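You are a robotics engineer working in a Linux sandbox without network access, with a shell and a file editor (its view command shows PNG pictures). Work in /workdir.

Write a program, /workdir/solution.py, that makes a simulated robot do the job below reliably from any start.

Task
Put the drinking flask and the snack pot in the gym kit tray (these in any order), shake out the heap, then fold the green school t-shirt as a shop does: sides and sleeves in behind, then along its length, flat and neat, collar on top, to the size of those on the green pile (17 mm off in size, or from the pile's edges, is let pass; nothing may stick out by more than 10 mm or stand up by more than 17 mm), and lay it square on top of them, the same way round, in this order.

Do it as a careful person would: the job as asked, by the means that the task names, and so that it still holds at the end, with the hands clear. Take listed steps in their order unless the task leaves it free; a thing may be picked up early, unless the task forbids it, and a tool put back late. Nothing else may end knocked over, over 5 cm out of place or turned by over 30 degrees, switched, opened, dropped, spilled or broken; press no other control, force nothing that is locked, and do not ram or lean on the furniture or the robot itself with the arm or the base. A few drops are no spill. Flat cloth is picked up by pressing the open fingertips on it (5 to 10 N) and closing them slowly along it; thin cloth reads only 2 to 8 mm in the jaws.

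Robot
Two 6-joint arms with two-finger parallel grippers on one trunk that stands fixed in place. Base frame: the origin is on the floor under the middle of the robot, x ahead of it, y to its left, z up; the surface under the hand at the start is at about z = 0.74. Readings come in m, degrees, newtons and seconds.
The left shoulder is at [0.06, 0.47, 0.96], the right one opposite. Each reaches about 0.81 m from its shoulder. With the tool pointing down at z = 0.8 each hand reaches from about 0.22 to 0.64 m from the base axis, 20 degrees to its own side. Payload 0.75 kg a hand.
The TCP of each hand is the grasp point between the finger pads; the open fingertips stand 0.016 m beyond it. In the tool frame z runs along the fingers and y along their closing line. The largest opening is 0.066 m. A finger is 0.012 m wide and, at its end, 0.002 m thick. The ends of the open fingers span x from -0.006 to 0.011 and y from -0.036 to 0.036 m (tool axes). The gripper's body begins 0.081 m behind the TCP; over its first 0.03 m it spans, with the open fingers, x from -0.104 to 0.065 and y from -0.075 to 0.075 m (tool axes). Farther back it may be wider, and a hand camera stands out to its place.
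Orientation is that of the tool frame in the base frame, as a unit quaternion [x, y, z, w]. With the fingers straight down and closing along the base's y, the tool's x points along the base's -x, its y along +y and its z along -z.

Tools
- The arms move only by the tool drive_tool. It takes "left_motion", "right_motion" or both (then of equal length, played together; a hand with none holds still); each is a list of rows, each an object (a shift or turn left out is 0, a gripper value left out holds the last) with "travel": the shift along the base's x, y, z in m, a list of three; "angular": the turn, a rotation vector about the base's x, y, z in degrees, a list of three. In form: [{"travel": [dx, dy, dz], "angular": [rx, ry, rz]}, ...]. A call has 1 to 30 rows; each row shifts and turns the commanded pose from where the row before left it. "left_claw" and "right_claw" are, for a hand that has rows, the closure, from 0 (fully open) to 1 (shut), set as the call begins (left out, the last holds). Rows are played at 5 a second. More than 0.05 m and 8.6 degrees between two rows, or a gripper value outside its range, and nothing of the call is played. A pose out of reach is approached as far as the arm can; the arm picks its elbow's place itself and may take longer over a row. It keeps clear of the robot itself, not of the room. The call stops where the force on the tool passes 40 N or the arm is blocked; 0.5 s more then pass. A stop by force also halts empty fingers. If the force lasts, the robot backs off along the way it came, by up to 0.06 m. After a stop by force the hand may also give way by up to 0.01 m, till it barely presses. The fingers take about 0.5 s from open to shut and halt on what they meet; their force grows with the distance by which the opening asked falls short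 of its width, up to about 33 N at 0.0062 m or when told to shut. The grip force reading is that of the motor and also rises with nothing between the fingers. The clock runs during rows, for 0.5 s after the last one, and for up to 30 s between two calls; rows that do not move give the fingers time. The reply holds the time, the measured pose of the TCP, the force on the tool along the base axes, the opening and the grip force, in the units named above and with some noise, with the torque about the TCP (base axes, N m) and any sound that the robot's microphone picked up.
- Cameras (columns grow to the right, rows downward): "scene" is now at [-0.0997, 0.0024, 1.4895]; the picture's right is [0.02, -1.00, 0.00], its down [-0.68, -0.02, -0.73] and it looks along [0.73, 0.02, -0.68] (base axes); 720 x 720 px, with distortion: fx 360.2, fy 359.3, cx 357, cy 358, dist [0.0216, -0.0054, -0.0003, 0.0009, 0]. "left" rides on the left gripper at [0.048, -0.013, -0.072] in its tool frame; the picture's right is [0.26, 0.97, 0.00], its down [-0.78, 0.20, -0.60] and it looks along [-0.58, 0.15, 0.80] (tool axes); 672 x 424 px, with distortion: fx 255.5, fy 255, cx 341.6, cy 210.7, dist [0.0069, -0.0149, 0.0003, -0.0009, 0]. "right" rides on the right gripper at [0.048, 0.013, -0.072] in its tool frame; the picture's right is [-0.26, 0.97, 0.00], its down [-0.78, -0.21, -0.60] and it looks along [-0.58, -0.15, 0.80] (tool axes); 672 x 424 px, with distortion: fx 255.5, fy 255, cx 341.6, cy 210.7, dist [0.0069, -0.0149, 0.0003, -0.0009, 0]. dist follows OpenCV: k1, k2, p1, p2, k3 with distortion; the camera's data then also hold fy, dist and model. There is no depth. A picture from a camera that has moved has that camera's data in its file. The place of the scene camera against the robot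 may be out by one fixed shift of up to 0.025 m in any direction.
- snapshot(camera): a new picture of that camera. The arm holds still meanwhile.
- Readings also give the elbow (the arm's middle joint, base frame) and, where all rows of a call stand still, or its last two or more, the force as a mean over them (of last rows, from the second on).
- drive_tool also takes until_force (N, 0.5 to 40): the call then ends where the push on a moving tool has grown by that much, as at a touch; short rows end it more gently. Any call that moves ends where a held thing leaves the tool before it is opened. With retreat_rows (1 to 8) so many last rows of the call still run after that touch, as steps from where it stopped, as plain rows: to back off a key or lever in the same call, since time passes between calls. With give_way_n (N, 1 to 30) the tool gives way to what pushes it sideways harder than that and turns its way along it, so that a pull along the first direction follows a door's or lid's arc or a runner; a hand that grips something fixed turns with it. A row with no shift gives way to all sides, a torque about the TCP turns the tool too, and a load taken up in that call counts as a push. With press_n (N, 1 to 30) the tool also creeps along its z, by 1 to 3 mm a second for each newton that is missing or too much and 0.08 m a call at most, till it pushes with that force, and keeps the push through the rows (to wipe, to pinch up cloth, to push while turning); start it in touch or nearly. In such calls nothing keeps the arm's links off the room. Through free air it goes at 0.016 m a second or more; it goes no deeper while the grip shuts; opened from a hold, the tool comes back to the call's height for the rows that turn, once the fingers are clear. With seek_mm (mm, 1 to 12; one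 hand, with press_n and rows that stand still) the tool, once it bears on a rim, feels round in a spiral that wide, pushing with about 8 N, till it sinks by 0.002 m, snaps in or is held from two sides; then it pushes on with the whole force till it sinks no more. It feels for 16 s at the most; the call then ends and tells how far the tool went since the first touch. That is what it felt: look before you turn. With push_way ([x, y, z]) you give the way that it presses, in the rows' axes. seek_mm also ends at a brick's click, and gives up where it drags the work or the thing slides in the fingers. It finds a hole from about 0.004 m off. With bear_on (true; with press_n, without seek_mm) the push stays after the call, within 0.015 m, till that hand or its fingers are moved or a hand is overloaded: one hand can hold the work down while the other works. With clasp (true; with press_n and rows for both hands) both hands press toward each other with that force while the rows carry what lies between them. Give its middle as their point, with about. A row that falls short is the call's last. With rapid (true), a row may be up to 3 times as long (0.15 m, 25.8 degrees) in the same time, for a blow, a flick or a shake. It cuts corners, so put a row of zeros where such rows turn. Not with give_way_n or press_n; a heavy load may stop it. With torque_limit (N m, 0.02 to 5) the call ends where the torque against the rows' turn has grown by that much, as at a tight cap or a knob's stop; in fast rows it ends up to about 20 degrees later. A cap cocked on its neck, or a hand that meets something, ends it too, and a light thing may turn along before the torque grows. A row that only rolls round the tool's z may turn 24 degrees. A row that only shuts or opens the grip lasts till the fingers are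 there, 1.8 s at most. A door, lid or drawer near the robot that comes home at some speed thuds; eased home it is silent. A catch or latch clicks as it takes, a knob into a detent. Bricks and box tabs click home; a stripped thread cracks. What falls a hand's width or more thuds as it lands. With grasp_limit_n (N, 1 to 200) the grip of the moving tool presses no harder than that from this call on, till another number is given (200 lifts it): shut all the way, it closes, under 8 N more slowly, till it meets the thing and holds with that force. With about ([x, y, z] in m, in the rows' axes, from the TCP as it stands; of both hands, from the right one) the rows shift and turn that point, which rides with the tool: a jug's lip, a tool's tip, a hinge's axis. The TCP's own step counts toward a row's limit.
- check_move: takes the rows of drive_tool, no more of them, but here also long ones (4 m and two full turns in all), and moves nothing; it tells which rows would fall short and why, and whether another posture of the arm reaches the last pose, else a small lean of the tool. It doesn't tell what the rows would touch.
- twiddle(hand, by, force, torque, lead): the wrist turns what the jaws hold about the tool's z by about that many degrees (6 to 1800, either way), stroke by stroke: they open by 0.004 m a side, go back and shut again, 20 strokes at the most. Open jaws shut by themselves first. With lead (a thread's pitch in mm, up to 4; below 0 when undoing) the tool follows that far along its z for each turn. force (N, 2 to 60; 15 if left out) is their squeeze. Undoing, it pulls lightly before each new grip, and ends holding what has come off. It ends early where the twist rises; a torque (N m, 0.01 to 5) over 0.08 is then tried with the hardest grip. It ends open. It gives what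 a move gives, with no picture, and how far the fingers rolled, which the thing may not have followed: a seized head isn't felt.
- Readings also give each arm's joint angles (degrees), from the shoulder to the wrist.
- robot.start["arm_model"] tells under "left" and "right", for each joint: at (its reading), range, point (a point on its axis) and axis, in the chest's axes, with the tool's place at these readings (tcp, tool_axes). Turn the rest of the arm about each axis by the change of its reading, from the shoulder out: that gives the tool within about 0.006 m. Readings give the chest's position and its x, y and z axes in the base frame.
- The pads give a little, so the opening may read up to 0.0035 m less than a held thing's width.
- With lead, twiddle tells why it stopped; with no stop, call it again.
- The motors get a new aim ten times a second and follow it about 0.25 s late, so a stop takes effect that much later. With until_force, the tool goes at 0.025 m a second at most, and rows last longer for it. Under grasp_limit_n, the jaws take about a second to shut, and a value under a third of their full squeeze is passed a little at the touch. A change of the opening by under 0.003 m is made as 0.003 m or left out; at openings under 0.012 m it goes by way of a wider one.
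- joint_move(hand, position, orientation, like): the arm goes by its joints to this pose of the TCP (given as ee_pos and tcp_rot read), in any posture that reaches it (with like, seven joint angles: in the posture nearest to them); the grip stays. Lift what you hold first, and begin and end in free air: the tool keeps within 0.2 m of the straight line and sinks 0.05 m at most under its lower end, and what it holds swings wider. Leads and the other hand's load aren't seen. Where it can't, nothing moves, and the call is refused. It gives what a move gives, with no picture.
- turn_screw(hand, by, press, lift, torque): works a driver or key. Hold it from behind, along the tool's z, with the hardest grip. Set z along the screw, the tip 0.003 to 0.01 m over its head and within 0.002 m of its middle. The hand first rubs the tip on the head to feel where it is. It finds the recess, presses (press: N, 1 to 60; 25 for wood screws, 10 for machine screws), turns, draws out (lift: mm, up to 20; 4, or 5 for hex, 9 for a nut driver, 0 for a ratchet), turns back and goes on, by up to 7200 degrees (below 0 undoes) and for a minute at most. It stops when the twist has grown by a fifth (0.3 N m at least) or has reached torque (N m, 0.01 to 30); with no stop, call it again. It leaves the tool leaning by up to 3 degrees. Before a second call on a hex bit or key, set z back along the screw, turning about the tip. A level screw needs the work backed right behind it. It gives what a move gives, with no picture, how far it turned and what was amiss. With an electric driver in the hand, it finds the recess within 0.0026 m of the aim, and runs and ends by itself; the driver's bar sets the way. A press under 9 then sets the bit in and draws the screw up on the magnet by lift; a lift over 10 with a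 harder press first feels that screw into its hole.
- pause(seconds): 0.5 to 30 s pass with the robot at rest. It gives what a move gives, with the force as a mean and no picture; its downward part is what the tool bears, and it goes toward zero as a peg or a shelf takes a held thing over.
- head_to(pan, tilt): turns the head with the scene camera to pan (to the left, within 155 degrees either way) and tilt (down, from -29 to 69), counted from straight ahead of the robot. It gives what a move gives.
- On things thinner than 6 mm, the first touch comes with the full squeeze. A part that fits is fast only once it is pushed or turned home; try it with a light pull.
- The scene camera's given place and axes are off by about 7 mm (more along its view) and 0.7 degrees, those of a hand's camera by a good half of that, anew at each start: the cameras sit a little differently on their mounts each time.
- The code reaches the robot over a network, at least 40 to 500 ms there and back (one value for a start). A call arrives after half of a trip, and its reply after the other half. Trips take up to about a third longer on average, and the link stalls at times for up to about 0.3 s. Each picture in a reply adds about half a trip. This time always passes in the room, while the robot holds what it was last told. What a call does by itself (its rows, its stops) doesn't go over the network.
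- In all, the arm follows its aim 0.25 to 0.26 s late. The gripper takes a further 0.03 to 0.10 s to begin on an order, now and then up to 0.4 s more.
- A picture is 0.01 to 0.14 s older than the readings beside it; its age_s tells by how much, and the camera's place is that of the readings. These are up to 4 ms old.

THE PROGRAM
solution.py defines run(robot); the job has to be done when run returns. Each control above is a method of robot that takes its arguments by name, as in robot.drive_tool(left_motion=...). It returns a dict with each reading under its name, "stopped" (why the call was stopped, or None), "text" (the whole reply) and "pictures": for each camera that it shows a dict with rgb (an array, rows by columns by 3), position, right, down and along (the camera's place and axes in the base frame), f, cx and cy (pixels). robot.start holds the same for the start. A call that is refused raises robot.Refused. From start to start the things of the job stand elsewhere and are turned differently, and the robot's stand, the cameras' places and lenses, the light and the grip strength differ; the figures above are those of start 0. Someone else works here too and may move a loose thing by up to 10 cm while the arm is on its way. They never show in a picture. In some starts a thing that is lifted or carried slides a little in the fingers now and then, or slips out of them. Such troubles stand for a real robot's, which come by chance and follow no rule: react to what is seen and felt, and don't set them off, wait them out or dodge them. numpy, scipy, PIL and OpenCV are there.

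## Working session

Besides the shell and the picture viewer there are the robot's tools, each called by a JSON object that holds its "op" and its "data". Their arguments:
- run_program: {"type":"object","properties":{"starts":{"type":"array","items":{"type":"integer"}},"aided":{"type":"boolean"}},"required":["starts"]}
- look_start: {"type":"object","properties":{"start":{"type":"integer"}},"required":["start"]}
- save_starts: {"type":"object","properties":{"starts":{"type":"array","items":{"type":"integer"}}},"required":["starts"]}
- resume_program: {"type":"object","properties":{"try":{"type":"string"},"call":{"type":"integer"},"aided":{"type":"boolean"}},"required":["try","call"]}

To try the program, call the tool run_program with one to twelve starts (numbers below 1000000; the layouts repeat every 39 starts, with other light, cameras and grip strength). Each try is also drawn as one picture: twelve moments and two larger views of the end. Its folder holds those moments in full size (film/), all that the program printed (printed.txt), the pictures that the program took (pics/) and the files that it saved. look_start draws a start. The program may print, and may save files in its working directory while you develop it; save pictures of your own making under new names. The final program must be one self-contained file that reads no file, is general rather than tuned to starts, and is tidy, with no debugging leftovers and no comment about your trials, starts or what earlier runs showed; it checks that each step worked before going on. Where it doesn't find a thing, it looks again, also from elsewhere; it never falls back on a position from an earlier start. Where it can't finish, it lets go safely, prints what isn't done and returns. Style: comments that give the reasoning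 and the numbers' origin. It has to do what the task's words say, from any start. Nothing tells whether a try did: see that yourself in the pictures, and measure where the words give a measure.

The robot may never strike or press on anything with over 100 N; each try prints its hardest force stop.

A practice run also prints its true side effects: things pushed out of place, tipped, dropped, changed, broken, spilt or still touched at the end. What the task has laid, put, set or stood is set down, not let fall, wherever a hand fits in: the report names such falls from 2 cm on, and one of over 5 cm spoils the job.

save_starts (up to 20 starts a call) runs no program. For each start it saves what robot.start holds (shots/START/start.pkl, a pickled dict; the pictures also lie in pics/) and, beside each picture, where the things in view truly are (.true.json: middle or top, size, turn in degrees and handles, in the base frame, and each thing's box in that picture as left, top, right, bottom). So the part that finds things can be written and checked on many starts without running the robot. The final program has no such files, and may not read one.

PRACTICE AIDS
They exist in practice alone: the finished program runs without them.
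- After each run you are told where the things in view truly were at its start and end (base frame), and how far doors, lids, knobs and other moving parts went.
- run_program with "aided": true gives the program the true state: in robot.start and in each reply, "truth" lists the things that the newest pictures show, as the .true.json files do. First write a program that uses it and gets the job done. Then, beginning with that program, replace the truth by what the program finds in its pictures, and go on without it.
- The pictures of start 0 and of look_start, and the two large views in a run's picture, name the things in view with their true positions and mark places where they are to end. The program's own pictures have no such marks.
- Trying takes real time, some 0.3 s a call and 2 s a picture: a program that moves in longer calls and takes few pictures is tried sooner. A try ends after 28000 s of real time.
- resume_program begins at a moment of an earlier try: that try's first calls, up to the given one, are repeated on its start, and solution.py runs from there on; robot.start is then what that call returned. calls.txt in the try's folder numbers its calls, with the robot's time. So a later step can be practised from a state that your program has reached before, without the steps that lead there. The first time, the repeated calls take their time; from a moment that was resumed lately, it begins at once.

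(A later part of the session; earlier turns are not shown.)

```bash
cd /workdir/dev; cat motion.py camera.py bench.py
```

```text
import math

import cv2
import numpy as np
from scipy import ndimage, optimize
from scipy.spatial.transform import Rotation

# ----------------------------------------------------------------------------------------------
# The arms
# ----------------------------------------------------------------------------------------------
HANDS = ("left", "right")
SIDE = {"left": 1.0, "right": -1.0}
OTHER = {"left": "right", "right": "left"}
SHOULDER = {hand: np.array([0.06, 0.47 * SIDE[hand], 0.96]) for hand in HANDS}
UPPER_ARM, FOREARM, WRIST_TO_TCP = 0.3059, 0.300, 0.200     # link lengths from arm_model
TCP_TO_TIP = 0.016
TABLE = 0.74
UP = np.array([0.0, 0.0, 1.0])
FINGERS_DOWN = Rotation.from_quat([0, 1, 0, 0])


class Trouble(Exception):
    """A step went wrong in a way that its caller has to deal with."""


def unit(v):
    return np.asarray(v, float) / max(np.linalg.norm(v), 1e-9)


def way(degrees):
    return np.array([math.cos(math.radians(degrees)), math.sin(math.radians(degrees))])


def bearing(v):
    return math.degrees(math.atan2(v[1], v[0]))


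def wrap(degrees, period=360.0):
    return (degrees + period / 2) % period - period / 2


def at(xy, height):
    """The point so high above the table."""
    return np.array([xy[0], xy[1], TABLE + height])


def leaning(lean, towards):
    """The turn that swings hanging fingers by `lean` degrees towards that bearing."""
    return Rotation.from_rotvec([*(way(towards - 90) * lean), 0], degrees=True)


def tool(yaw=0.0, lean=0.0, towards=None):
    """Fingers down, closing across the bearing `yaw`, then leant (by default towards `yaw`)."""
    return (leaning(lean, yaw if towards is None else towards)
            * Rotation.from_euler("z", yaw, degrees=True) * FINGERS_DOWN)


def yaw_of(turn):
    return bearing(turn.apply((0, 1, 0))) - 90


def outwards(hand, point):
    return bearing(np.asarray(point)[:2] - SHOULDER[hand][:2])


def reachable(hand, tip, turn):
    """Inverse kinematics, keeping off the joints' ends and the two singular postures."""
    axes = turn.as_matrix()
    wrist = tip - axes[:, 2] * (WRIST_TO_TCP + TCP_TO_TIP) - SHOULDER[hand]
    span = np.linalg.norm(wrist)
    # Close to full stretch (0.606 m) the joints' friction reads as tens of newtons at the tool.
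    if not 0.2 < span < 0.588:
        return False
    rise = math.atan2(math.hypot(wrist[0], wrist[1]), wrist[2])
    upper = rise - math.acos((UPPER_ARM ** 2 + span ** 2 - FOREARM ** 2) / (2 * UPPER_ARM * span))
    fore = rise + math.acos((FOREARM ** 2 + span ** 2 - UPPER_ARM ** 2) / (2 * FOREARM * span))
    forearm = Rotation.from_euler("ZY", [math.atan2(wrist[1], wrist[0]), fore])
    local = forearm.inv() * turn
    if local.apply(UP)[2] > math.cos(math.radians(14)):
        return False
    roll, pitch, spin = local.as_euler("ZYZ", degrees=True)
    # The upper arm stands 11.3 degrees ahead of the shoulder's reading, which ends at 70.
    return math.degrees(upper) - 11.3 < 68 and pitch < 122 and abs(roll) < 130 and abs(spin) < 168


def within_reach(hand, tip, turn):
    """`turn`, leant from or to the shoulder by as little as lets the arm get there; else None."""
    towards = outwards(hand, tip)
    for lean in sorted(range(-40, 111, 2), key=abs):
        if reachable(hand, tip, leaning(lean, towards) * turn):
            short = lean - 2 * np.sign(lean)
            while abs(lean - short) > 0.3:
                middle = (short + lean) / 2
                if reachable(hand, tip, leaning(middle, towards) * turn):
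                    lean = middle
                else:
                    short = middle
            return leaning(lean, towards) * turn
    return None


def blend(first, second, share):
    return Rotation.from_rotvec((second * first.inv()).as_rotvec() * share) * first


class Arms:
    """Moves the fingertips through way points. A way point is (tip, turn); None keeps either."""

    def __init__(self, robot):
        self.robot = robot
        self.reply = robot.start if "left_ee_pos" in robot.start else robot.pause(seconds=0.5)
        self.aim, self.wish = {}, {}
        self.offset = {hand: np.zeros(3) for hand in HANDS}     # from the readings to the truth
        for hand in HANDS:
            self.take_over(hand)

    def take_over(self, hand):
        """After a stop the robot's commanded pose is the measured one."""
        self.aim[hand] = (self.tip(hand), self.turn(hand))
        self.wish[hand] = self.turn(hand)

    def turn(self, hand):
        return Rotation.from_quat(self.reply[hand + "_tcp_rot"])

    def tip(self, hand):
        return self.reply[hand + "_ee_pos"] + self.offset[hand] + self.turn(hand).apply(UP) * TCP_TO_TIP

    def opening(self, hand):
        return self.reply[hand + "_width"]

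    def plan(self, paths, speed, rows, rapid):
        """The poses of all rows, five a second; the hands pass their way points together."""
        factor = 3 if rapid else 1
        longest, widest = min(speed * 0.2, 0.046 * factor), 8.4 * factor
        poses = {hand: [self.aim[hand]] for hand in paths}
        wish = {hand: self.wish[hand] for hand in paths}
        for leg in range(max(map(len, paths.values()))):
            ends = {}
            for hand, path in paths.items():
                tip, turn = path[leg] if leg < len(path) else (None, None)
                ends[hand] = (poses[hand][-1][0] if tip is None else np.asarray(tip, float),
                              wish[hand] if turn is None else turn)
            count = max(rows[leg] if leg < len(rows) else 1, *(
                math.ceil(np.linalg.norm(ends[hand][0] - poses[hand][-1][0]) / longest - 1e-6)
                for hand in paths))
            while True:
                steps = {hand: self.leg(hand, poses[hand][-1][0], wish[hand], *ends[hand], count)
                         for hand in paths}
                sharpest = max(math.degrees((b[1] * a[1].inv()).magnitude()) for hand in paths
                               for a, b in zip([poses[hand][-1]] + steps[hand], steps[hand]))
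                if sharpest <= widest:
                    break
                count = math.ceil(count * min(sharpest / widest, 30) + 0.01)
                if count > 120:
                    raise Trouble("no smooth way for the wrist")
            for hand in paths:
                poses[hand] += steps[hand]
                wish[hand] = ends[hand][1]
        return poses, wish

    def leg(self, hand, tip, turn, end_tip, end_turn, count):
        steps = []
        for share in np.arange(1, count + 1) / count:
            point = tip + (end_tip - tip) * share
            pose = within_reach(hand, point, blend(turn, end_turn, share))
            if pose is None:
                raise Trouble(f"the {hand} hand cannot reach {np.round(point, 3)}")
            steps.append((point, pose))
        return steps

    def move(self, paths, speed=0.23, rows=(), claw=None, **options):
        """Plays the paths ({hand: way points}); `rows` are the least rows for each leg.
        Returns why the robot stopped short, or None."""
        poses, wish = self.plan(paths, speed, rows, options.get("rapid", False))
        motions = {}
        for hand in paths:
            tcp = [tip - turn.apply(UP) * TCP_TO_TIP for tip, turn in poses[hand]]
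            turns = [turn for _, turn in poses[hand]]
            motions[hand] = [
                {"travel": (tcp[i + 1] - tcp[i]).tolist(),
                 "angular": (turns[i + 1] * turns[i].inv()).as_rotvec(degrees=True).tolist()}
                for i in range(len(tcp) - 1)]
            closure = claw.get(hand) if isinstance(claw, dict) else claw
            if closure is not None:
                options[hand + "_claw"] = closure
        for first in range(0, len(motions[hand]), 30):
            self.reply = self.robot.drive_tool(
                **{hand + "_motion": motions[hand][first:first + 30] for hand in paths}, **options)
            stop = self.reply["stopped"] or ("out of reach" if "out of reach" in self.reply["text"] else None)
            if stop:
                for hand in paths:
                    self.take_over(hand)
                return stop
        for hand in paths:
            self.aim[hand], self.wish[hand] = poses[hand][-1], wish[hand]
        return None

    def picture(self, camera):
        return self.robot.snapshot(camera=camera)["pictures"][camera]


# ----------------------------------------------------------------------------------------------
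# The cameras
# ----------------------------------------------------------------------------------------------
class View:
    """A picture with its camera. `fix` corrects the camera's place (m) and its aim (rad)."""

    def __init__(self, picture, fix=(0.0,) * 6):
        self.picture = picture
        self.rgb = picture["rgb"]
        self.place = np.array(picture["position"], float) + fix[:3]
        given = Rotation.from_matrix(np.array([picture[key] for key in ("right", "down", "along")]).T)
        self.axes = (Rotation.from_rotvec(fix[3:]) * given).as_matrix()
        self.focal = np.array([picture["f"], picture.get("fy", picture["f"])])
        self.centre = np.array([picture["cx"], picture["cy"]])
        self.dist = np.array(picture.get("dist", np.zeros(5)), float)

    def pixel(self, points):
        local = (np.asarray(points, float) - self.place) @ self.axes
        depth = np.maximum(local[..., 2], 1e-3)
        x, y = local[..., 0] / depth, local[..., 1] / depth
        k1, k2, p1, p2, k3 = self.dist
        square = np.minimum(x * x + y * y, 3.0)     # the lens model holds inside the picture only
        radial = 1 + square * (k1 + square * (k2 + square * k3))
        return np.stack([x * radial + 2 * p1 * x * y + p2 * (square + 2 * x * x),
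                         y * radial + 2 * p2 * x * y + p1 * (square + 2 * y * y)], -1) * self.focal + self.centre

    def ray(self, pixels):
        flat = ((np.asarray(pixels, float) - self.centre) / self.focal).reshape(-1, 1, 2)
        flat = cv2.undistortPoints(flat, np.eye(3), self.dist).reshape(-1, 2)
        return (np.c_[flat, np.ones(len(flat))] @ self.axes.T).reshape(*np.shape(pixels)[:-1], 3)

    def on_plane(self, pixels, height):
        """x and y of what these pixels show, if it is so high above the table."""
        rays = self.ray(pixels)
        return self.place[:2] + rays[..., :2] * (TABLE + height - self.place[2]) / rays[..., 2:]

    def sample(self, image, points):
        pixels = self.pixel(points).astype(np.float32)
        return cv2.remap(image, pixels[..., 0], pixels[..., 1], cv2.INTER_LINEAR)


def finger_fit(view, tip, turn, opening, side, shifts):
    """How well one open finger, a dark wedge against the table, fits at each shift in the picture."""
    def darkness(along, beyond):
        along, beyond = np.broadcast_arrays(np.atleast_1d(along), beyond)
        points = tip + turn.apply(np.c_[np.full(along.size, FINGER_EDGE), side * (opening / 2 + beyond), along])
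        spots = view.pixel(points)[None] + shifts[:, None]
        return ndimage.map_coordinates(dark, [spots[..., 1], spots[..., 0]], order=1).mean(1)

    grey = cv2.cvtColor(view.rgb, cv2.COLOR_RGB2GRAY).astype(np.float32)
    column, row = np.round(view.pixel(tip)).astype(int)
    bright = np.percentile(grey[max(row - 30, 0):row + 30, max(column - 40, 0):column + 40], 70)
    dark = np.clip((0.85 - grey / bright) / 0.65, 0, 1)
    back = np.linspace(0.002, 0.022, 6)
    beside = darkness(-back[:4], -0.006) + darkness(-back[:3], 0.010 + 0.6 * back[:3])
    return darkness(-back, 0.001 + 0.2 * back) - beside / 3 - darkness(0.005, np.array([-0.002, 0.001, 0.004])) / 2


FINGER_EDGE = 0.006     # tool x of the finger's edge that faces the head: half its width


def square(reach, step):
    steps = np.arange(-reach, reach + step / 2, step)
    return np.stack(np.meshgrid(steps, steps), -1).reshape(-1, 2)


def see_fingertips(shots):
    """For each shot (hand, view, tip, turn, opening) that shows both fingers: the hand, the point
    between their ends and its pixel. All are off by about the same shift, that of the camera."""
    shifts = square(30, 1.0)                        # 25 mm, 7 mm and 0.7 degrees, with room to spare
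    fits = [ndimage.maximum_filter(finger_fit(*shot[1:], side, shifts).reshape(61, 61), 5)
            for shot in shots for side in (1, -1)]
    shifts = shifts[np.argmax(ndimage.gaussian_filter(sum(fits), 1))] + square(5, 0.25)
    found = []
    for hand, view, tip, turn, opening in shots:
        fits = np.array([finger_fit(view, tip, turn, opening, side, shifts) for side in (1, -1)])
        if fits.max(1).min() > 0.35:
            point = tip + turn.apply((FINGER_EDGE, 0, 0))
            found.append((hand, point, view.pixel(point) + shifts[fits.argmax(1)].mean(0)))
    return found


def fit_camera(picture, sightings):
    """The correction of the head camera, and of each arm's readings, that puts the fingertips where
    they were seen. Also gives by how many pixels each sighting is missed."""
    hands, points, pixels = (np.array(part) for part in zip(*sightings))
    likely = np.array([0.016] * 3 + [math.radians(0.7)] * 3 + [0.004] * 4)

    def misses(fix):
        offsets = np.where((hands == "left")[:, None], [*fix[6:8], 0], [*fix[8:], 0])
        return View(picture, fix[:6]).pixel(points + offsets) - pixels

    fix = optimize.least_squares(lambda fix: np.r_[misses(fix).ravel(), fix / likely * 0.7], np.zeros(10),
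                                 x_scale=likely, loss="soft_l1", f_scale=1.5).x
    return fix[:6], {"left": np.r_[fix[6:8], 0], "right": np.r_[fix[8:], 0]}, np.linalg.norm(misses(fix), axis=1)


# ----------------------------------------------------------------------------------------------
# The robot at its table
# ----------------------------------------------------------------------------------------------
PARK = {"left": at((0.33, 0.40), 0.22), "right": at((0.33, -0.42), 0.22)}   # hides nothing from the head
BOARD_SIDE = ((0.52, -0.28), 0.28)      # where the right hand can work: middle and radius
FOUND = 0.35                            # least outline fit; things in full view reach 0.5 to 0.9


def closure(opening):
    return 1 - min(opening / 0.066, 1)


class Bench(Arms):
    """The arms together with the head camera, which is calibrated on their own fingertips."""

    def __init__(self, robot):
        super().__init__(robot)
        self.fix, self.balance, self.hand_balance = np.zeros(6), np.ones(3), np.ones(3)
        self.pile = None

    def look(self):
        return View(self.picture("scene"), self.fix)

    def lag(self, hand):
        """How far the soft arm rests from its command."""
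        return self.tip(hand) - self.aim[hand][0]

    def go(self, paths, **options):
        """A move that has to arrive."""
        stop = self.move(paths, **options)
        if stop:
            raise Trouble(f"a move was stopped: {stop}")

    def spot(self, hand):
        return self.tip(hand)[:2]

    def span(self):
        return np.linalg.norm(self.spot("left") - self.spot("right"))

    def press(self, hands, force, rows, **options):
        """Feels down for what is below. The command creeps on under the tips, by 1 mm for 1.2 N."""
        stop = self.move({hand: [(None, None)] for hand in hands}, rows=[rows],
                         press_n=force, push_way=[0, 0, -1], **options)
        for hand in hands:
            self.aim[hand] = (np.r_[self.aim[hand][0][:2], self.tip(hand)[2] - force / 1200], self.aim[hand][1])
        return stop

    def grip(self, hands, opening, rows=4):
        """The rows move by a hair: in still ones the robot waits up to 5 s on fingers that creep."""
        return self.move({hand: [(self.aim[hand][0] - UP * 0.0011 * (1 - row % 2), None) for row in range(rows)]
                          for hand in hands}, claw=closure(opening))

    def park(self, hands=HANDS):
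        """Straight up off whatever is below, then aside."""
        self.go({hand: [(at(self.aim[hand][0], max(self.aim[hand][0][2] - TABLE, 0.14)), None),
                        (PARK[hand], tool())] for hand in hands}, claw=0)

    def calibrate(self):
        """The head camera's data are out by up to 5 cm on the table. The fingertips, held just over
        its bare parts, near and far, tie the picture to the arms."""
        self.reply = self.robot.head_to(pan=0, tilt=45)
        stations = [{"left": (0.29, 0.37), "right": (0.28, -0.10)}, {"left": (0.56, 0.38), "right": (0.47, -0.12)}]
        facing = tool(0, -15)       # leant towards the head, the fingers are seen at full length
        shots = []
        for aside in (0, 0.02, -0.02):
            for station in stations:
                self.go({hand: [(at(self.aim[hand][0], max(self.aim[hand][0][2] - TABLE, 0.15)), None),
                                (at(np.add(xy, (-abs(aside), aside)), 0.15), facing),
                                (at(np.add(xy, (-abs(aside), aside)), 0.02), None)]
                         for hand, xy in station.items()}, claw=0)
                picture = self.picture("scene")
                shots += [(hand, View(picture), self.tip(hand), self.turn(hand), self.opening(hand)) for hand in HANDS]
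            sightings = see_fingertips(shots)
            if len(sightings) >= 4:
                fix, offset, misses = fit_camera(picture, sightings)
                if np.sum(misses < 2) >= 4:
                    self.fix, self.offset, self.balance = fix, offset, table_grey(View(picture, fix))
                    self.hand_balance = table_grey(View(self.picture("right")))
                    for hand in HANDS:
                        self.aim[hand] = (self.aim[hand][0] + offset[hand], self.aim[hand][1])
                    return
        raise Trouble("the head camera does not find the fingertips")

    def hand_view(self, hand):
        return View(self.picture(hand), np.r_[self.offset[hand], 0, 0, 0])

    def find(self, name, view=None, near=BOARD_SIDE, least=FOUND):
        """The pose of a solid thing. What the head misses, hidden or washed out by the light, the right
        hand's camera looks for too. Then the arms move, and both look again."""
        for station in (at((0.50, -0.28), 0.17), PARK["right"], at((0.46, -0.15), 0.2), None):
            view = view or self.look()
            pose, fit = locate(view, self.balance, name, *near)
            if fit > least:
                return pose
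            close = self.hand_view("right")
            pose, fit = locate(close, self.hand_balance, name, *near)
            if fit > FOUND:
                # That camera's aim is out by some degrees; the tray, seen by both, tells how much.
                (here, first), (there, second) = (locate(*camera, "tray", *BOARD_SIDE)
                                                  for camera in ((view, self.balance), (close, self.hand_balance)))
                agreed = min(first, second) > FOUND and np.linalg.norm(here[:2] - there[:2]) < 0.04
                return pose + (here - there) * agreed
            if station is not None:
                self.go({hand: [(self.aim[hand][0] + UP * 0.05, None), end]
                         for hand, end in zip(HANDS, ((PARK["left"], tool()), (station, tool(0, 10))))})
            view, near = None, BOARD_SIDE
        raise Trouble(f"the {name} is not to be seen")

    def see_from_hand(self, hand, colour, around):
        """Where the open or holding hand's own camera sees the middle of this colour, near the point
        `around` and on its level; None if it doesn't. The gap between the fingers, found in the same
        picture, takes out the error of the camera's mount."""
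        view, turn = self.hand_view(hand), self.turn(hand)
        if self.opening(hand) > 0.06:
            across = np.linspace(-0.044, 0.044, 177)
            line = self.tip(hand) + turn.apply(np.c_[0 * across - FINGER_EDGE, across, 0 * across - 0.012])
            rise = ndimage.gaussian_filter1d(np.log(view.sample(view.rgb, line[None])[0].max(1) + 20.0), 2, order=1)
            view.place -= turn.apply((0, (across[np.argmax(rise[:45])] + across[132 + np.argmin(rise[132:])]) / 2, 0))
        ground = np.asarray(around) + np.c_[square(0.06, 0.002), np.zeros(61 * 61)]
        weights = view.sample(likeness(view, self.hand_balance, *colour), ground[None])[0]
        return weights @ ground / weights.sum() if weights.sum() > 60 else None
```

```bash
cd /workdir/dev; cat cloth.py unfold.py; cat /tmp/t/zs.py; cat /tmp/t/ed.py
```

```text
# ----------------------------------------------------------------------------------------------
# Seeing the shirt
# ----------------------------------------------------------------------------------------------
CELL = 0.002
PLAN = np.stack(np.meshgrid(np.arange(0.19, 0.93, CELL), np.arange(-0.46, 0.52, CELL), indexing="ij"), -1)


def from_plan(cells):
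    return PLAN[0, 0] + np.asarray(cells, float) * CELL


def to_plan(points):
    return (np.asarray(points, float) - PLAN[0, 0]) / CELL


def resampled(ring, step):
    """Evenly spaced points round a closed outline."""
    ring = np.vstack([ring, ring[:1]])
    run = np.r_[0, np.cumsum(np.linalg.norm(np.diff(ring, axis=0), axis=1))]
    return np.stack([np.interp(np.arange(0, run[-1], step), run, part) for part in ring.T], -1)


# The flat shirt, measured in the head's picture: (up from the hem, to the left of the middle line).
# Hem corner, armpit, the sleeve's two corners, shoulder and the neck's point.
HALF = np.array([(0, 0.154), (0.24, 0.158), (0.232, 0.198), (0.322, 0.255), (0.376, 0.147), (0.42, 0.051)])
SHIRT_LONG = HALF[-1, 0]
EDGE = resampled(np.vstack([HALF, (0.40, 0), HALF[::-1] * (1, -1)]), 0.004)
# The corners that it is handled by, each with a point 3 cm in along the corner's bisector.
CORNERS = {(name, side): np.array([tip, tip + 0.03 * way(inwards)]) * (1, side) for side in (1, -1)
           for name, tip, inwards in (("hem", HALF[0], -45), ("sleeve", HALF[3], -105))}


def printed(green, rgb):
    """The yellow sun and the white letters: holes in the green that hold far more red than it does."""
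    cloth = green > 0.5
    red = rgb[..., 0].astype(float)
    return ndimage.binary_fill_holes(cloth) & ~cloth & (red > min(2 * np.median(np.r_[red[cloth], 0]) + 20, 235))


class Cloth:
    """The shirt as the head sees it, drawn from straight above as if it were `height` thick."""

    def __init__(self, view, balance, pile, height=0.005):
        ground = np.dstack([PLAN, np.full(PLAN.shape[:2], TABLE + height)])
        green = likeness(view, balance, *GREEN)
        if pile is not None:
            hull = cv2.convexHull(view.pixel(placed(box(PILE_LONG + 0.02, PILE_WIDE + 0.02, 0, PILE_TALL), pile))
                                  .astype(np.int32))
            cv2.fillConvexPoly(green, hull, 0)
        self.green = view.sample(green, ground)
        self.rgb = view.sample(view.rgb, ground)
        parts, count = ndimage.label(ndimage.binary_closing(self.green > 0.5, iterations=2))
        sizes = np.bincount(parts.ravel(), minlength=2)[1:]
        self.mask = ndimage.binary_fill_holes(parts == 1 + np.argmax(sizes))
        self.area = self.mask.sum() * CELL ** 2
        if self.area < 0.008:
            raise Trouble("the shirt is not to be seen")
        self.points = PLAN[self.mask]
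        self.outside = (ndimage.distance_transform_edt(~self.mask) - ndimage.distance_transform_edt(self.mask)) * CELL
        self.middle = self.points.mean(0)
        self.print = PLAN[printed(self.green, self.rgb) & self.mask]
        outline = max(cv2.findContours(self.mask.astype(np.uint8), cv2.RETR_EXTERNAL, cv2.CHAIN_APPROX_NONE)[0], key=len)
        self.outline = resampled(ndimage.gaussian_filter1d(from_plan(outline[:, 0, ::-1]), 1.5, axis=0, mode="wrap"), CELL)

    def inwards(self, point, radius=0.04):
        """From a point of the outline into the cloth."""
        return unit(self.points[np.linalg.norm(self.points - point, axis=1) < radius].mean(0) - point)

    def corners(self, radius=0.04):
        """The outline's points where the cloth fills under 140 degrees of a circle round them."""
        disc = cv2.getStructuringElement(cv2.MORPH_ELLIPSE, (2 * round(radius / CELL) + 1,) * 2).astype(np.float32)
        filled = cv2.filter2D(self.mask.astype(np.float32), -1, disc / disc.sum())
        angles = 360 * ndimage.map_coordinates(filled, to_plan(self.outline).T, order=1)
        sharpest = (angles == ndimage.minimum_filter1d(angles, 31, mode="wrap")) & (angles < 140)
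        return self.outline[sharpest], angles[sharpest]

    def tips(self, point):
        """The outline's points that lie farther from `point` than their neighbours, farthest first."""
        far = np.linalg.norm(self.outline - point, axis=1)
        peaks = np.flatnonzero(far == ndimage.maximum_filter1d(far, 41, mode="wrap"))
        return self.outline[peaks[np.argsort(-far[peaks])]]

    def corner_near(self, tip, inner):
        """The outline's corner that is expected at `tip`, pointing away from `inner`; or None."""
        near = self.outline[np.linalg.norm(self.outline - tip, axis=1) < 0.035]
        return near[np.argmax(near @ (tip - inner))] if len(near) else None

    def pose_from_grips(self, left, right):
        """Laid down from two grips, the shirt lies doubled along the line between them. The pair of
        points on its edge that best explains the outline tells which part lies where. Returns
        the pose of the part that reaches farthest towards the robot, and the mean misfit."""
        span, across = np.linalg.norm(left - right), unit(left - right)
        bins = np.arange(0.07, span - 0.04, 0.01)

        def free_edge(points, start, line):
            edge = np.zeros(len(bins) + 1)
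            np.maximum.at(edge, np.digitize((points - start) @ line, bins), np.abs(beside(points, start, line)))
            return edge[1:-1]

        def misfit(pair):
            line = unit(pair[0] - pair[1])
            gaps = free_edge(EDGE, pair.mean(0) - line * span / 2, line) - seen
            # The crease may have rolled by some 2 cm either way.
            return np.minimum(np.abs(gaps - np.clip(np.median(gaps), -0.02, 0.03)), 0.03).mean()

        seen = free_edge(self.points, right, across)
        grips = np.array([point + unit((0.22, 0) - point) * 0.018 for point in EDGE[::2]])
        pairs = [np.array([first, second]) for first in grips[grips[:, 1] >= 0] for second in grips
                 if -0.025 < np.linalg.norm(first - second) - min(span, 0.48) < 0.05]
        pair = min(pairs, key=misfit)
        error, depths = misfit(pair), beside(EDGE, pair[1], unit(pair[0] - pair[1]))
        if depths.max() > -depths.min():
            pair = pair * (1, -1)
        yaw = bearing(across) - bearing(pair[0] - pair[1])
        pose = np.r_[(left + right) / 2 - turned(pair.mean(0), yaw), yaw]
        return self.fit(pose, EDGE[beside(on_shirt(pose, EDGE), right, across) < -0.06]), error

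    def gaps(self, points):
        """How far these points lie outside the cloth."""
        return ndimage.map_coordinates(self.outside, to_plan(points).T, order=1, mode="nearest")

    def fit(self, pose, edge=EDGE):
        """The pose near this one that lays these points of the flat shirt's edge on the outline."""
        for scale in (0.02, 0.005):
            pose = pose + optimize.least_squares(lambda step: self.gaps(on_shirt(pose + step, edge)), np.zeros(3),
                                                 loss="cauchy", f_scale=scale, x_scale=(0.01, 0.01, 3)).x
        return pose

    def nearest(self, point):
        return self.outline[np.argmin(np.linalg.norm(self.outline - point, axis=1))]

    def sides(self, pose, stations):
        """How far the cloth reaches to the right and left of the pose's line, at each station along it."""
        along, aside = in_shirt(pose, self.points).T
        bands = [aside[np.abs(along - station) < 0.012] for station in stations]
        return np.array([(band.min(), band.max()) if len(band) else (0, 0) for band in bands]) + (-CELL / 2, CELL / 2)

    def oblong(self, yaw):
        """The shirt with its sides folded in, its collar roughly towards `yaw`: the pose of the middle of
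        its straight end, its length, and its widths from that end to the collar."""
        pose = np.r_[self.middle, yaw]
        for _ in range(3):
            along, aside = in_shirt(pose, self.points).T
            # A corner that stands up seems to lie farther off, so the middle one of five ends counts.
            first = np.median([np.min(along[np.abs(aside - band) < 0.01], initial=along.mean())
                               for band in np.linspace(-0.06, 0.06, 5)]) - CELL / 2
            last = np.percentile(along, 99.9)
            stations = np.linspace(first + 0.04, last - 0.04, 7)
            sides = self.sides(pose, stations)
            slope, aside = np.polyfit(stations - first, sides.mean(1), 1)
            pose = np.r_[on_shirt(pose, (first, aside)), pose[2] + math.degrees(slope)]
        return pose, last - first, sides[:, 1] - sides[:, 0]


def beside(points, start, line):
    """How far the points lie to the right of this line."""
    return (points - start) @ (line[1], -line[0])


def on_shirt(pose, points):
    """Where points of the flat shirt lie; its pose is the middle of the hem and the collar's bearing."""
    return pose[:2] + np.asarray(points) @ np.array([way(pose[2]), way(pose[2] + 90)])


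def in_shirt(pose, points):
    return (np.asarray(points)[..., :2] - pose[:2]) @ np.array([way(pose[2]), way(pose[2] + 90)]).T


def from_other_end(pose, length):
    return np.r_[on_shirt(pose, (length, 0)), wrap(pose[2] + 180)]


def see_shirt(bench, height=0.005):
    return Cloth(bench.look(), bench.balance, bench.pile, height)


# ----------------------------------------------------------------------------------------------
# Shaking out the heap
# ----------------------------------------------------------------------------------------------
PACKET_WIDE, PACKET_LONG = 0.184, 0.224     # the shirts on the pile, as the head measures them
FOLD_LINE = 0.100       # where to pinch for a side fold; the crease comes to lie some 7 mm farther in
SHOULDER_GRIP = 0.135   # from the middle line to the first grip on a shoulder, just inside its seam


def draw_out(bench):
    """The left hand lifts the shirt, shakes it and draws it across the table. What trails is the
    point farthest from the grip, so a corner of the hem or the end of a sleeve."""
    # The way is 0.15 m longer than the shirt, which pulls out a tip that has landed tucked under.
    start, end = np.array([0.28, -0.09]), np.array([0.65, 0.43])

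    def over(share, height):
        return aloft("left", start + (end - start) * share, height)

    hang(bench, {"left": [over(0.2, 0.56)]}, shakes=2)
    carry(bench, {"left": [over(0, 0.53), over(0.15, 0.42), over(0.6, 0.14), over(1, 0.025)]}, speed=0.3)


def take_both_ends(bench):
    """Goes from tip to trailing tip till the shirt's whole diagonal lies between the two."""
    cloth = see_shirt(bench, 0.012)
    # On its far side the heap's outline is that of its top, with bare table at the seeming place.
    corners = [point for point in cloth.corners(0.03)[0] if cloth.inwards(point)[0] > -0.6]
    tips = sorted(corners, key=lambda point: -np.linalg.norm(point - cloth.middle)) + [cloth.nearest(SHOULDER["left"][:2])]
    # Drawn out and less the grip, the diagonal measures 0.44 to 0.48 m.
    for enough in (0.445, 0.435, 0.42, 0.40):
        tips = [point for point in tips if in_reach("left", point)]
        if not tips:
            raise Trouble("the shirt is out of reach")
        log('ONE', np.round(tips[0], 3))  #dbg
        take_hold(bench, {"left": tip_grip(cloth, tips[0])})
        draw_out(bench)
        cloth = see_shirt(bench)
        tips = cloth.tips(bench.spot("left"))
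        lengths = np.linalg.norm(tips - bench.spot("left"), axis=1)
        log('strip', np.round(tips[:3], 3).tolist(), np.round(lengths[:3], 3))  #dbg
        ends = [point for point in tips[lengths > enough] if in_reach("right", point)]
        if ends:
            return take_hold(bench, {"right": tip_grip(cloth, ends[0])})
        let_go(bench, ["left"])
    raise Trouble("the heap does not come apart")


def lay_by_ends(bench):
    """Held by two points, the shirt is shaken and laid away from the robot, so that what hung lowest
    lies where both hands reach it."""
    ys = {"right": -0.14, "left": bench.span() + 0.01 - 0.14}
    hang(bench, abreast(ys, [(0.42, 0.46)]), shakes=2)
    paths = abreast(ys, LAY[NEAR])
    paths["left"][-1][0][1] -= 0.025    # slack, or it would spring away when one hand lets go
    spread(bench, paths)


def better_grip(bench, cloth):
    """Which hand is to take which part of the shirt next, and by what grip. Held by its diagonal,
    the shirt lies doubled, and the shoulder above the held hem corner sticks out. Held by both
    sleeves, it lies open with the hem towards the robot."""
    left, right = bench.spot("left"), bench.spot("right")
    pose, misfit = cloth.pose_from_grips(left, right)
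    held = dict(zip(HANDS, in_shirt(pose, [left, right])))
    log('found', round(misfit, 4), np.round(pose, 3), np.round(in_shirt(pose, [left, right]), 3).tolist())  #dbg
    low, high = sorted(HANDS, key=lambda hand: held[hand][0])
    if held[low][0] < 0.09:
        side = np.sign(held[low][1])
        hand, part, tip = high, "shoulder", on_shirt(pose, (0.382, SHOULDER_GRIP * side))
        point, inwards = cloth.nearest(tip), unit(bench.spot(low) - tip)
        # If the other half reaches over the new line between the hands, it may stay hung over it.
        line = unit(held[high] - held[low])
        shoulder, hem = (abs(wrap(bearing(spot - held[low]) - bearing(line)))
                         for spot in (in_shirt(pose, tip), CORNERS["hem", -side][0]))
        log('clear', round(shoulder - hem))  #dbg
        safe = shoulder > hem - 9        # degrees; a corner of up to 4 cm slips off
    else:
        tip, inner = on_shirt(pose, CORNERS["hem", np.sign(held["left"][1])])
        hand, part, point, inwards = "left", "hem", cloth.corner_near(tip, inner), unit(inner - tip)
        safe = point is not None and held[low][0] > 0.2
    if misfit > 0.011 or not safe or np.linalg.norm(point - tip) > 0.035 or not in_reach(hand, point):
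        raise Trouble("the shirt does not fall open")
    return hand, part, (point, inwards, bearing(inwards))


def shake_out(bench):
    """Ends with the shirt held along one side. Returns the hand at the hem and the one at the shoulder."""
    take_both_ends(bench)
    for attempt in range(3):
        lay_by_ends(bench)
        hand, part, grip = better_grip(bench, see_shirt(bench))
        log('NEXT', hand, part, np.round(grip[0], 3))  #dbg
        let_go(bench, [hand])
        take_hold(bench, {hand: grip})
        if part == "shoulder":
            return OTHER[hand], hand
    raise Trouble("the shirt does not fall open")
"""zs.py RUN START from [cols]: zoomed scene pictures of the end game"""
import sys,re; sys.path.insert(0,'/workdir/dev')
from off import *
d=rundir(sys.argv[1],sys.argv[2]); ims=[];L=[]
for f in re.findall(r'pic (\d+_\w+.png)',open(d+'/log.txt').read()):
    if int(f[:3])<int(sys.argv[3]): continue
    im=Image.open(d+'/pics/'+f)
    ims.append((im.crop((275,325,545,505)) if 'scene' in f else im.rotate(180).crop((200,110,500,310))).resize((660,440),Image.LANCZOS)); L.append(f[:5])
mont(ims,int(sys.argv[4]) if len(sys.argv)>4 else 3,'/tmp/o.png',L)
def sub(f,a,b,n=1):
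    f='/workdir/dev/'+f; s=open(f).read(); assert s.count(a)>=1,(f,a); open(f,'w').write(s.replace(a,b) if n==0 else s.replace(a,b,n))
def between(f,a,b,new):
    f='/workdir/dev/'+f; s=open(f).read(); i=s.index(a); j=s.index(b,i) if b else len(s); open(f,'w').write(s[:i]+new+s[j:])
```

```bash
cd /workdir; cat runs/041_start46/log.txt | cut -c1-330; cat runs/041_start46/printed.txt | tail; ls runs/041_start46 runs/041_start46/pics
```

```text
VARIANT [1] Sun Dec 27 00:42:22 2026
resume at 176.6 ['arm_model', 'chest axes', 'chest position', 'clock']
  pic 129_scene.png [[0.627, 0.03, 0.758], [0.615, -0.049, 0.756], [0.299, 0.048, 0.753], [0.299, -0.043, 0.758]] [0.21, 0.007, 0.742] open 0.54 top 0.764
STRIP [  0.622   0.    178.853] 0.407 [0.184 0.192 0.194 0.19  0.188 0.188 0.186]
[  18|179.4] press_on     L [0.613 0.083 0.765] e=[-1  2 -5] l=26 F=[-10   5   3] w=50.0 R [ 0.608 -0.082  0.773] e=[-3  0  3] l=24 F=[2 1 3] w=50.0
[  25|180.8] press_on     L [0.613 0.083 0.747] e=[-2  4 -7] l=25 F=[-16  10   6] w=50.0 R [ 0.609 -0.081  0.75 ] e=[-4  0  6] l=25 F=[6 4 5] w=50.0
[  36|182.4] press        L [0.616 0.08  0.746] e=[ 1  1 -7] l=26 F=[-4  2  8] w=50.0 R [ 0.612 -0.08   0.75 ] e=[-1  2  5] l=26 F=[ 1  1 10] w=50.0
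[  49|184.2] grip         L [0.613 0.075 0.746] e=[-2 -4  5] l=26 F=[-6  3  8] w=2.7 R [ 0.611 -0.075  0.75 ] e=[-3  6  5] l=26 F=[-2 -1  9] w=3.4
[  60|185.7] fold_length  L [0.66  0.07  0.769] e=[-3  3 -6] l=39 F=[-18  10   4] w=2.7 R [ 0.654 -0.068  0.768] e=[-6 -1 -7] l=39 F=[0 1 4] w=3.4
  pic 135_scene.png [[0.692, 0.036, 0.777], [0.666, -0.045, 0.779], [0.356, 0.051, 0.753], [0.354, -0.04, 0.758]] [0.265, 0.011, 0.742] open 0.53 top 0.79
ASIDE 0.004 half 0.067
[  93|190.6] fold_length  L [0.317 0.08  0.766] e=[2 2 6] l=33 F=[ 2 -1  4] w=2.7 R [ 0.312 -0.059  0.761] e=[-1 -3  1] l=34 F=[2 0 5] w=2.7
[ 100|191.8] grip         L [0.316 0.081 0.763] e=[0 3 4] l=33 F=[0 1 4] w=15.6 R [ 0.31  -0.06   0.759] e=[-3 -3  0] l=34 F=[0 0 4] w=15.6
[ 110|195.6] wipe_off     L [0.329 0.4   0.96 ] e=[-1  0  0] l=2 F=[-5  0 -4] w=15.6 R [ 0.324 -0.421  0.957] e=[-6 -1 -3] l=1 F=[-6 -1 -2] w=15.6
  pic 140_scene.png [[0.277, 0.056, 0.76], [0.268, -0.052, 0.75], [0.338, 0.05, 0.751], [0.332, -0.042, 0.756]] [0.248, 0.013, 0.742] open 0.29 top 0.794
  locate pile [ 0.37  -0.285 -0.044] q=0.62 err [-8. 11.]
[ 117|199.2] push_pile    R [ 0.37  -0.411  0.755] e=[ 0 -3  0] l=26 F=[2 1 4] w=65.6
[ 121|201.8] press        R [ 0.37  -0.411  0.75 ] e=[ 0 -3 -5] l=26 F=[-2 -1  7] w=64.9
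GROUND [ 0.37  -0.411  0.75 ] 0.02
[ 126|204.6] push_pile    R [ 0.371 -0.359  0.762] e=[ 1 -8  2] l=26 F=[-2 -4  5] w=65.6
PUSHED [ 0.001 -0.008  0.002]
[ 130|207.8] push_pile    R [ 0.329 -0.521  0.954] e=[-1 -1 -6] l=2 F=[ 2 -2 -6] w=65.6
  pic 146_scene.png [[0.277, 0.056, 0.76], [0.268, -0.052, 0.75], [0.338, 0.05, 0.751], [0.332, -0.042, 0.756]] [0.248, 0.013, 0.742] open 0.29 top 0.794
  locate pile [ 0.369 -0.252  0.928] q=0.64 err [-5.  7.]
NEAR shirt [0.368, 0.002, 0.752] [[0.248, -0.084, 0.748], [0.45, -0.101, 0.759], [0.472, 0.087, 0.749], [0.265, 0.103, 0.744]] 0.794
NEAR pile [([0.374, -0.259, 0.777], -87.0), ([0.386, -0.26, 0.756], -91.0)]
  pic 147_scene.png [[0.277, 0.056, 0.76], [0.268, -0.052, 0.75], [0.338, 0.05, 0.751], [0.332, -0.042, 0.756]] [0.248, 0.013, 0.742] open 0.29 top 0.794
PACKET [ 0.231  0.016 -4.146] 0.237 [0.198 0.198 0.197 0.195 0.193 0.188 0.19 ]
[ 142|211.0] take_packet  L [0.318 0.206 0.891] e=[-2  6  1] l=11 F=[-6  5  0] w=15.6 R [ 0.317 -0.208  0.889] e=[-3 -8 -1] l=12 F=[-5 -4  0] w=65.6
[ 147|214.0] press_on     L [0.311 0.086 0.783] e=[1 3 5] l=11 F=[ 1 -2  4] w=47.6 R [ 0.3   -0.067  0.782] e=[ 0 -5  4] l=12 F=[1 1 5] w=47.6
[ 157|215.2] press_on     L [0.309 0.084 0.755] e=[0 4 4] l=11 F=[-1  2  4] w=47.6 R [ 0.299 -0.066  0.751] e=[-1 -9  0] l=12 F=[-3 -4  4] w=47.6
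[ 173|216.7] press        L [0.309 0.083 0.744] e=[ 0  3 -6] l=11 F=[-3  5  9] w=47.9 R [ 0.299 -0.065  0.745] e=[ 0 -8 -6] l=12 F=[-4 -8 15] w=48.6
[ 186|218.0] take_packet  L [0.309 0.072 0.745] e=[ 0 -1  4] l=17 F=[ 2 -3  6] w=34.3 R [ 0.302 -0.061  0.746] e=[  2 -12   4] l=17 F=[ -4 -10  23] w=35.4
[ 196|219.2] take_packet  L [0.308 0.068 0.744] e=[0 0 0] l=22 F=[ 0 -2  3] w=20.7 R [ 0.301 -0.046  0.746] e=[0 0 0] l=23 F=[-1 -1  1] w=21.1 stopped in row 1 (right hand): the held thing left the tool; the commanded pose is now the measured one
[ 210|220.5] take_packet  L [0.31  0.061 0.747] e=[3 1 2] l=24 F=[ 2 -1  3] w=9.5 R [ 0.302 -0.037  0.75 ] e=[ 1 -1  4] l=24 F=[-5 -7  7] w=9.2
[ 225|221.8] take_packet  L [0.309 0.059 0.747] e=[2 2 1] l=24 F=[-1  4  3] w=7.5 R [ 0.303 -0.035  0.751] e=[ 2 -2  3] l=24 F=[-5 -8  5] w=8.2
[ 237|223.0] grip         L [0.31  0.058 0.748] e=[2 1 2] l=24 F=[2 1 5] w=7.5 R [ 0.303 -0.035  0.75 ] e=[ 2 -1  4] l=24 F=[-3 -7  6] w=8.2
  pic 158_scene.png [[0.278, 0.044, 0.746], [0.27, -0.032, 0.755], [0.342, 0.038, 0.748], [0.333, -0.026, 0.754]] [0.251, 0.016, 0.742] open 0.24 top 0.794
  pic 159_right.png
[ 286|226.8] lay_on_pile  L [0.376 0.06  0.981] e=[ -4  -4 -13] l=48 F=[ 0 -2 -6] w=7.1 R [ 0.368 -0.047  0.982] e=[ -4   4 -12] l=48 F=[ 1  3 -6] w=7.8
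  pic 161_left.png
  pic 162_scene.png [[0.388, 0.04, 0.985], [0.374, -0.03, 1.004], [0.378, 0.045, 0.945], [0.382, -0.027, 0.945]] [0.324, 0.016, 1.0] open 0.09 top 1.028
  locate pile [ 0.369 -0.251  1.129] q=0.64 err [-5.  8.]
END pile [ 0.369 -0.252  0.928] half 0.058
[ 360|232.7] lay_on_pile  L [ 0.404 -0.198  0.844] e=[-3  0 -8] l=53 F=[-10  18   1] w=6.8 R [ 0.405 -0.31   0.855] e=[-3  3  3] l=54 F=[-6  0  3] w=7.5
[ 378|234.2] lay_on_pile  L [ 0.42  -0.198  0.816] e=[-4 -1 -6] l=53 F=[-11  20   2] w=6.8 R [ 0.422 -0.311  0.816] e=[-4  4  5] l=54 F=[-7  1  4] w=7.5
  pic 165_scene.png [[0.423, -0.2, 0.804], [0.45, -0.312, 0.814], [0.385, -0.225, 0.802], [0.384, -0.292, 0.794]] [0.456, -0.244, 0.791] open 0.24 top 0.846
[ 396|236.0] grip         L [ 0.422 -0.197  0.814] e=[-2  0 -7] l=53 F=[-6  9  4] w=15.0 R [ 0.423 -0.313  0.813] e=[-3  2  3] l=54 F=[-5  0  2] w=13.3
[ 414|238.0] lay_on_pile  L [ 0.424 -0.129  0.885] e=[  1  -2 -21] l=52 F=[ 10 -16  -4] w=15.0 R [ 0.424 -0.381  0.89 ] e=[-3  4 -5] l=55 F=[ 1  0 -6] w=13.3
[ 428|241.4] lay_on_pile  L [0.382 0.058 0.862] e=[ 2 -2 -8] l=33 F=[ 9 -9 -5] w=65.6 R [ 0.335 -0.518  0.962] e=[5 2 2] l=1 F=[ 8 -2 -1] w=66.0
  pic 169_scene.png [[0.456, -0.282, 0.789], [0.48, -0.415, 0.753], [0.419, -0.307, 0.807], [0.405, -0.367, 0.771]] [0.488, -0.33, 0.767] open 0.28 top 0.823
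  pic 170_left.png
LAID shirt [0.386, -0.336, 0.788] [[0.3, -0.425, 0.769], [0.479, -0.439, 0.742], [0.494, -0.256, 0.799], [0.29, -0.241, 0.801]] 0.823
LAID pile [([0.374, -0.259, 0.777], -87.0), ([0.386, -0.26, 0.756], -91.0)]
runs/041_start46:
cal.pkl
calls.txt
film
film.png
log.txt
pics
pics.pkl
pile.pkl
printed.txt
solution.py
states.pkl

runs/041_start46/pics:
129_scene.json
129_scene.png
135_scene.json
135_scene.png
140_scene.json
140_scene.png
146_scene.json
146_scene.png
147_scene.json
147_scene.png
158_scene.json
158_scene.png
159_right.json
159_right.png
161_left.json
161_left.png
162_scene.json
162_scene.png
165_scene.json
165_scene.png
169_scene.json
169_scene.png
170_left.json
170_left.png
```

```bash
cd /workdir; python3 /tmp/t/zs.py 041 46 140 3; cp /tmp/o.png /tmp/o41.png; python3 /tmp/t/zs.py 028 46 135 3; cp /tmp/o.png /tmp/o28.png; grep -n "" runs/028_start46/log.txt | sed -n '/STRIP/,$p' | cut -c1-260 | tail -60
```

```text
121:STRIP [ 0.372 -0.12  88.462] 0.426 [0.197 0.198 0.196 0.197 0.194 0.194 0.193]
122:[1274|166.2] slide_strip  L [0.382 0.207 0.784] e=[2 2 4] l=9 F=[ 0 -1  3] w=0.0 R [ 0.373 -0.028  0.782] e=[-1 -3  2] l=10 F=[1 1 3] w=0.0
123:[1279|167.4] slide_strip  L [0.381 0.205 0.751] e=[2 2 1] l=9 F=[ 1 -1  4] w=0.0 R [ 0.373 -0.028  0.753] e=[-3 -6  0] l=10 F=[-3 -5  4] w=0.0
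124:[1290|168.8] press        L [0.381 0.204 0.746] e=[ 2  2 -4] l=9 F=[1 0 5] w=0.0 R [ 0.372 -0.028  0.744] e=[-3 -6 -8] l=10 F=[-3 -6  5] w=0.0
125:[1333|173.6] slide_strip  L [ 0.316 -0.007  0.744] e=[5 6 0] l=11 F=[-5 11  6] w=0.0 R [0.538 0.007 0.747] e=[-1 -6  5] l=25 F=[0 0 5] w=0.0
126:[1345|176.6] slide_strip  L [0.442 0.239 0.88 ] e=[  2  -1 -10] l=15 F=[10 -5 -3] w=40.1 R [ 0.435 -0.241  0.887] e=[-5 -1 -3] l=14 F=[10  6 -1] w=40.1
127:  pic 122_scene.png [[0.627, 0.03, 0.758], [0.615, -0.049, 0.756], [0.299, 0.048, 0.753], [0.299, -0.043, 0.758]] [0.21, 0.007, 0.742] open 0.54 top 0.764
128:STRIP [  0.622   0.    178.847] 0.407 [0.184 0.192 0.194 0.19  0.188 0.188 0.186]
129:[1351|179.2] pinch        L [0.607 0.073 0.767] e=[-1  1 -3] l=30 F=[ 3 -1  4] w=40.1 R [ 0.602 -0.072  0.772] e=[-3 -1  2] l=28 F=[1 1 4] w=40.1
130:[1362|180.4] pinch        L [0.607 0.072 0.748] e=[-2  1 -3] l=30 F=[-16  10   6] w=40.1 R [ 0.601 -0.072  0.751] e=[-6 -2  5] l=28 F=[-10  -7   6] w=40.1
131:[1377|182.0] press        L [0.609 0.071 0.748] e=[ 0  0 -4] l=30 F=[-11   7   9] w=40.1 R [ 0.603 -0.071  0.751] e=[-4  0  5] l=29 F=[-11  -8   9] w=40.1
132:[1404|183.8] grip         L [0.608 0.068 0.747] e=[ 0 -3  5] l=31 F=[-5  3  8] w=3.4 R [ 0.604 -0.069  0.751] e=[-3  2  6] l=29 F=[-4 -3  7] w=3.4
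133:[1450|186.4] fold_length  L [0.499 0.071 0.862] e=[  2  -1 -17] l=32 F=[13 -9 -4] w=3.4 R [ 0.493 -0.065  0.864] e=[ -2   1 -15] l=32 F=[13  9 -4] w=3.1
134:  pic 129_scene.png [[0.51, 0.026, 0.876], [0.498, -0.052, 0.881], [0.331, 0.054, 0.753], [0.33, -0.037, 0.758]] [0.241, 0.014, 0.742] open 0.36 top 0.881
135:[1485|189.1] fold_length  L [0.336 0.077 0.768] e=[3 2 6] l=25 F=[ 3 -3  4] w=3.1 R [ 0.329 -0.065  0.766] e=[ 0 -3  4] l=25 F=[-1 -2  4] w=3.1
136:  pic 131_scene.png [[0.306, 0.04, 0.781], [0.313, -0.053, 0.789], [0.329, 0.052, 0.75], [0.325, -0.038, 0.751]] [0.24, 0.014, 0.742] open 0.3 top 0.792
137:[1500|190.5] grip         L [0.334 0.078 0.765] e=[2 3 4] l=25 F=[0 1 4] w=16.3 R [ 0.328 -0.066  0.763] e=[-2 -3  2] l=25 F=[2 0 2] w=16.0
138:[1518|193.5] wipe_off     L [0.341 0.191 0.867] e=[ 1  1 -3] l=13 F=[ 8 -8 -3] w=16.3 R [ 0.334 -0.191  0.865] e=[-6 -1 -5] l=14 F=[ 8  7 -2] w=16.0
139:  pic 134_scene.png [[0.287, 0.05, 0.754], [0.28, -0.056, 0.759], [0.329, 0.053, 0.751], [0.325, -0.038, 0.753]] [0.239, 0.014, 0.742] open 0.3 top 0.795
140:PACKET [ 0.223  0.014 -1.503] 0.249 [0.201 0.203 0.202 0.196 0.192 0.184 0.187]
141:[1524|196.1] pinch        L [0.297 0.087 0.782] e=[2 1 4] l=10 F=[ 1 -1  4] w=59.8 R [ 0.288 -0.06   0.782] e=[-3 -2  4] l=11 F=[1 1 4] w=59.5
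142:[1530|197.3] pinch        L [0.295 0.086 0.757] e=[3 2 5] l=10 F=[ 1 -2  4] w=59.8 R [ 0.288 -0.06   0.755] e=[-5 -3  2] l=11 F=[0 0 3] w=59.5
143:[1544|198.9] press        L [0.295 0.086 0.745] e=[ 3  2 -6] l=10 F=[ 0  2 17] w=60.2 R [ 0.288 -0.06   0.746] e=[-5 -2 -7] l=11 F=[-3 -6 15] w=60.5
144:[1554|199.8] grip         L [0.296 0.089 0.743] e=[0 0 0] l=10 F=[ 0 -3  0] w=4.8 R [ 0.291 -0.065  0.743] e=[0 0 0] l=11 F=[3 5 1] w=5.8 stopped in row 2 (right hand): the force on the tool passed its limit at 40 N (the readings are from after the stop); 
145:  pic 139_left.png
146:  pic 140_right.png
147:  pic 141_scene.png [[0.292, 0.077, 0.744], [0.285, -0.071, 0.762], [0.324, 0.05, 0.75], [0.322, -0.037, 0.755]] [0.241, 0.01, 0.742] open 0.3 top 0.794
148:[1602|203.7] lay_on_pile  L [0.366 0.089 0.999] e=[  0   1 -14] l=48 F=[ 1 -2 -7] w=4.4 R [ 0.359 -0.065  1.   ] e=[ -2   1 -12] l=48 F=[ 1  4 -6] w=5.4
149:  pic 143_scene.png [[0.368, 0.079, 0.994], [0.356, -0.077, 1.014], [0.372, 0.021, 0.916], [0.384, 0.005, 0.908]] [0.319, 0.008, 0.994] open 0.1 top 1.039
150:  locate pile [ 0.37  -0.285 -0.048] q=0.62 err [-8. 11.]
151:EASE 0.0 [58] pile [ 0.37  -0.285 -0.049] half 0.077
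152:[1637|206.9] lay_on_pile  L [ 0.256 -0.206  1.004] e=[ 0  2 -8] l=53 F=[-5 16 -3] w=4.4 R [ 0.258 -0.361  1.019] e=[2 1 6] l=55 F=[6 0 0] w=5.4
153:  pic 145_scene.png [[0.255, -0.219, 1.009], [0.254, -0.372, 1.032], [0.262, -0.276, 0.929], [0.275, -0.292, 0.92]] [0.213, -0.293, 1.003] open 0.11 top 1.06
154:[1668|209.8] lay_on_pile  L [ 0.379 -0.205  0.894] e=[ 1  3 -6] l=56 F=[-9 18  2] w=4.4 R [ 0.374 -0.362  0.904] e=[-3  1  4] l=58 F=[-7  1  2] w=5.1
155:  pic 147_scene.png [[0.379, -0.217, 0.897], [0.373, -0.373, 0.918], [0.343, -0.277, 0.823], [0.339, -0.293, 0.809]] [0.351, -0.29, 0.917] open 0.21 top 0.945
156:[1699|212.1] lay_on_pile  L [ 0.424 -0.202  0.813] e=[ 0  6 -9] l=56 F=[-11  19   5] w=4.4 R [ 0.418 -0.362  0.825] e=[-5  0  3] l=58 F=[-6  0  3] w=5.1
157:  pic 149_scene.png [[0.423, -0.213, 0.814], [0.418, -0.373, 0.838], [0.357, -0.277, 0.797], [0.345, -0.293, 0.792]] [0.459, -0.284, 0.8] open 0.29 top 0.845
158:  pic 150_left.png
159:  pic 151_right.png
160:[1722|213.6] grip         L [ 0.426 -0.203  0.813] e=[ 2  6 -7] l=56 F=[-11  20   4] w=28.6
161:[1737|215.4] lay_on_pile  L [ 0.401 -0.158  0.87 ] e=[  1   6 -22] l=52 F=[ 11 -17  -4] w=28.6
162:  pic 154_scene.png [[0.427, -0.205, 0.798], [0.418, -0.373, 0.838], [0.356, -0.277, 0.797], [0.344, -0.293, 0.792]] [0.46, -0.288, 0.789] open 0.29 top 0.845
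163:[1746|216.3] lay_on_pile  R [ 0.419 -0.362  0.825] e=[-4  0  3] l=58 F=[-5  1  3] w=5.1
164:[1755|217.5] grip         R [ 0.42  -0.362  0.824] e=[-3  0  4] l=58 F=[-5  0  3] w=27.9
165:[1768|219.2] lay_on_pile  R [ 0.422 -0.412  0.886] e=[-2  1 -6] l=58 F=[ 0  1 -6] w=27.9
166:  pic 158_scene.png [[0.427, -0.205, 0.798], [0.438, -0.396, 0.797], [0.356, -0.277, 0.797], [0.344, -0.293, 0.792]] [0.461, -0.288, 0.789] open 0.31 top 0.825
167:[1773|221.9] lay_on_pile  L [ 0.381 -0.017  0.846] e=[  1   3 -14] l=33 F=[ 10 -10  -6] w=66.0 R [ 0.333 -0.551  0.964] e=[ 3 -1  4] l=1 F=[ 9 -3  0] w=66.0
168:  pic 160_scene.png [[0.427, -0.205, 0.798], [0.438, -0.396, 0.797], [0.356, -0.277, 0.797], [0.344, -0.293, 0.792]] [0.461, -0.288, 0.789] open 0.31 top 0.825
169:  pic 161_left.png
```

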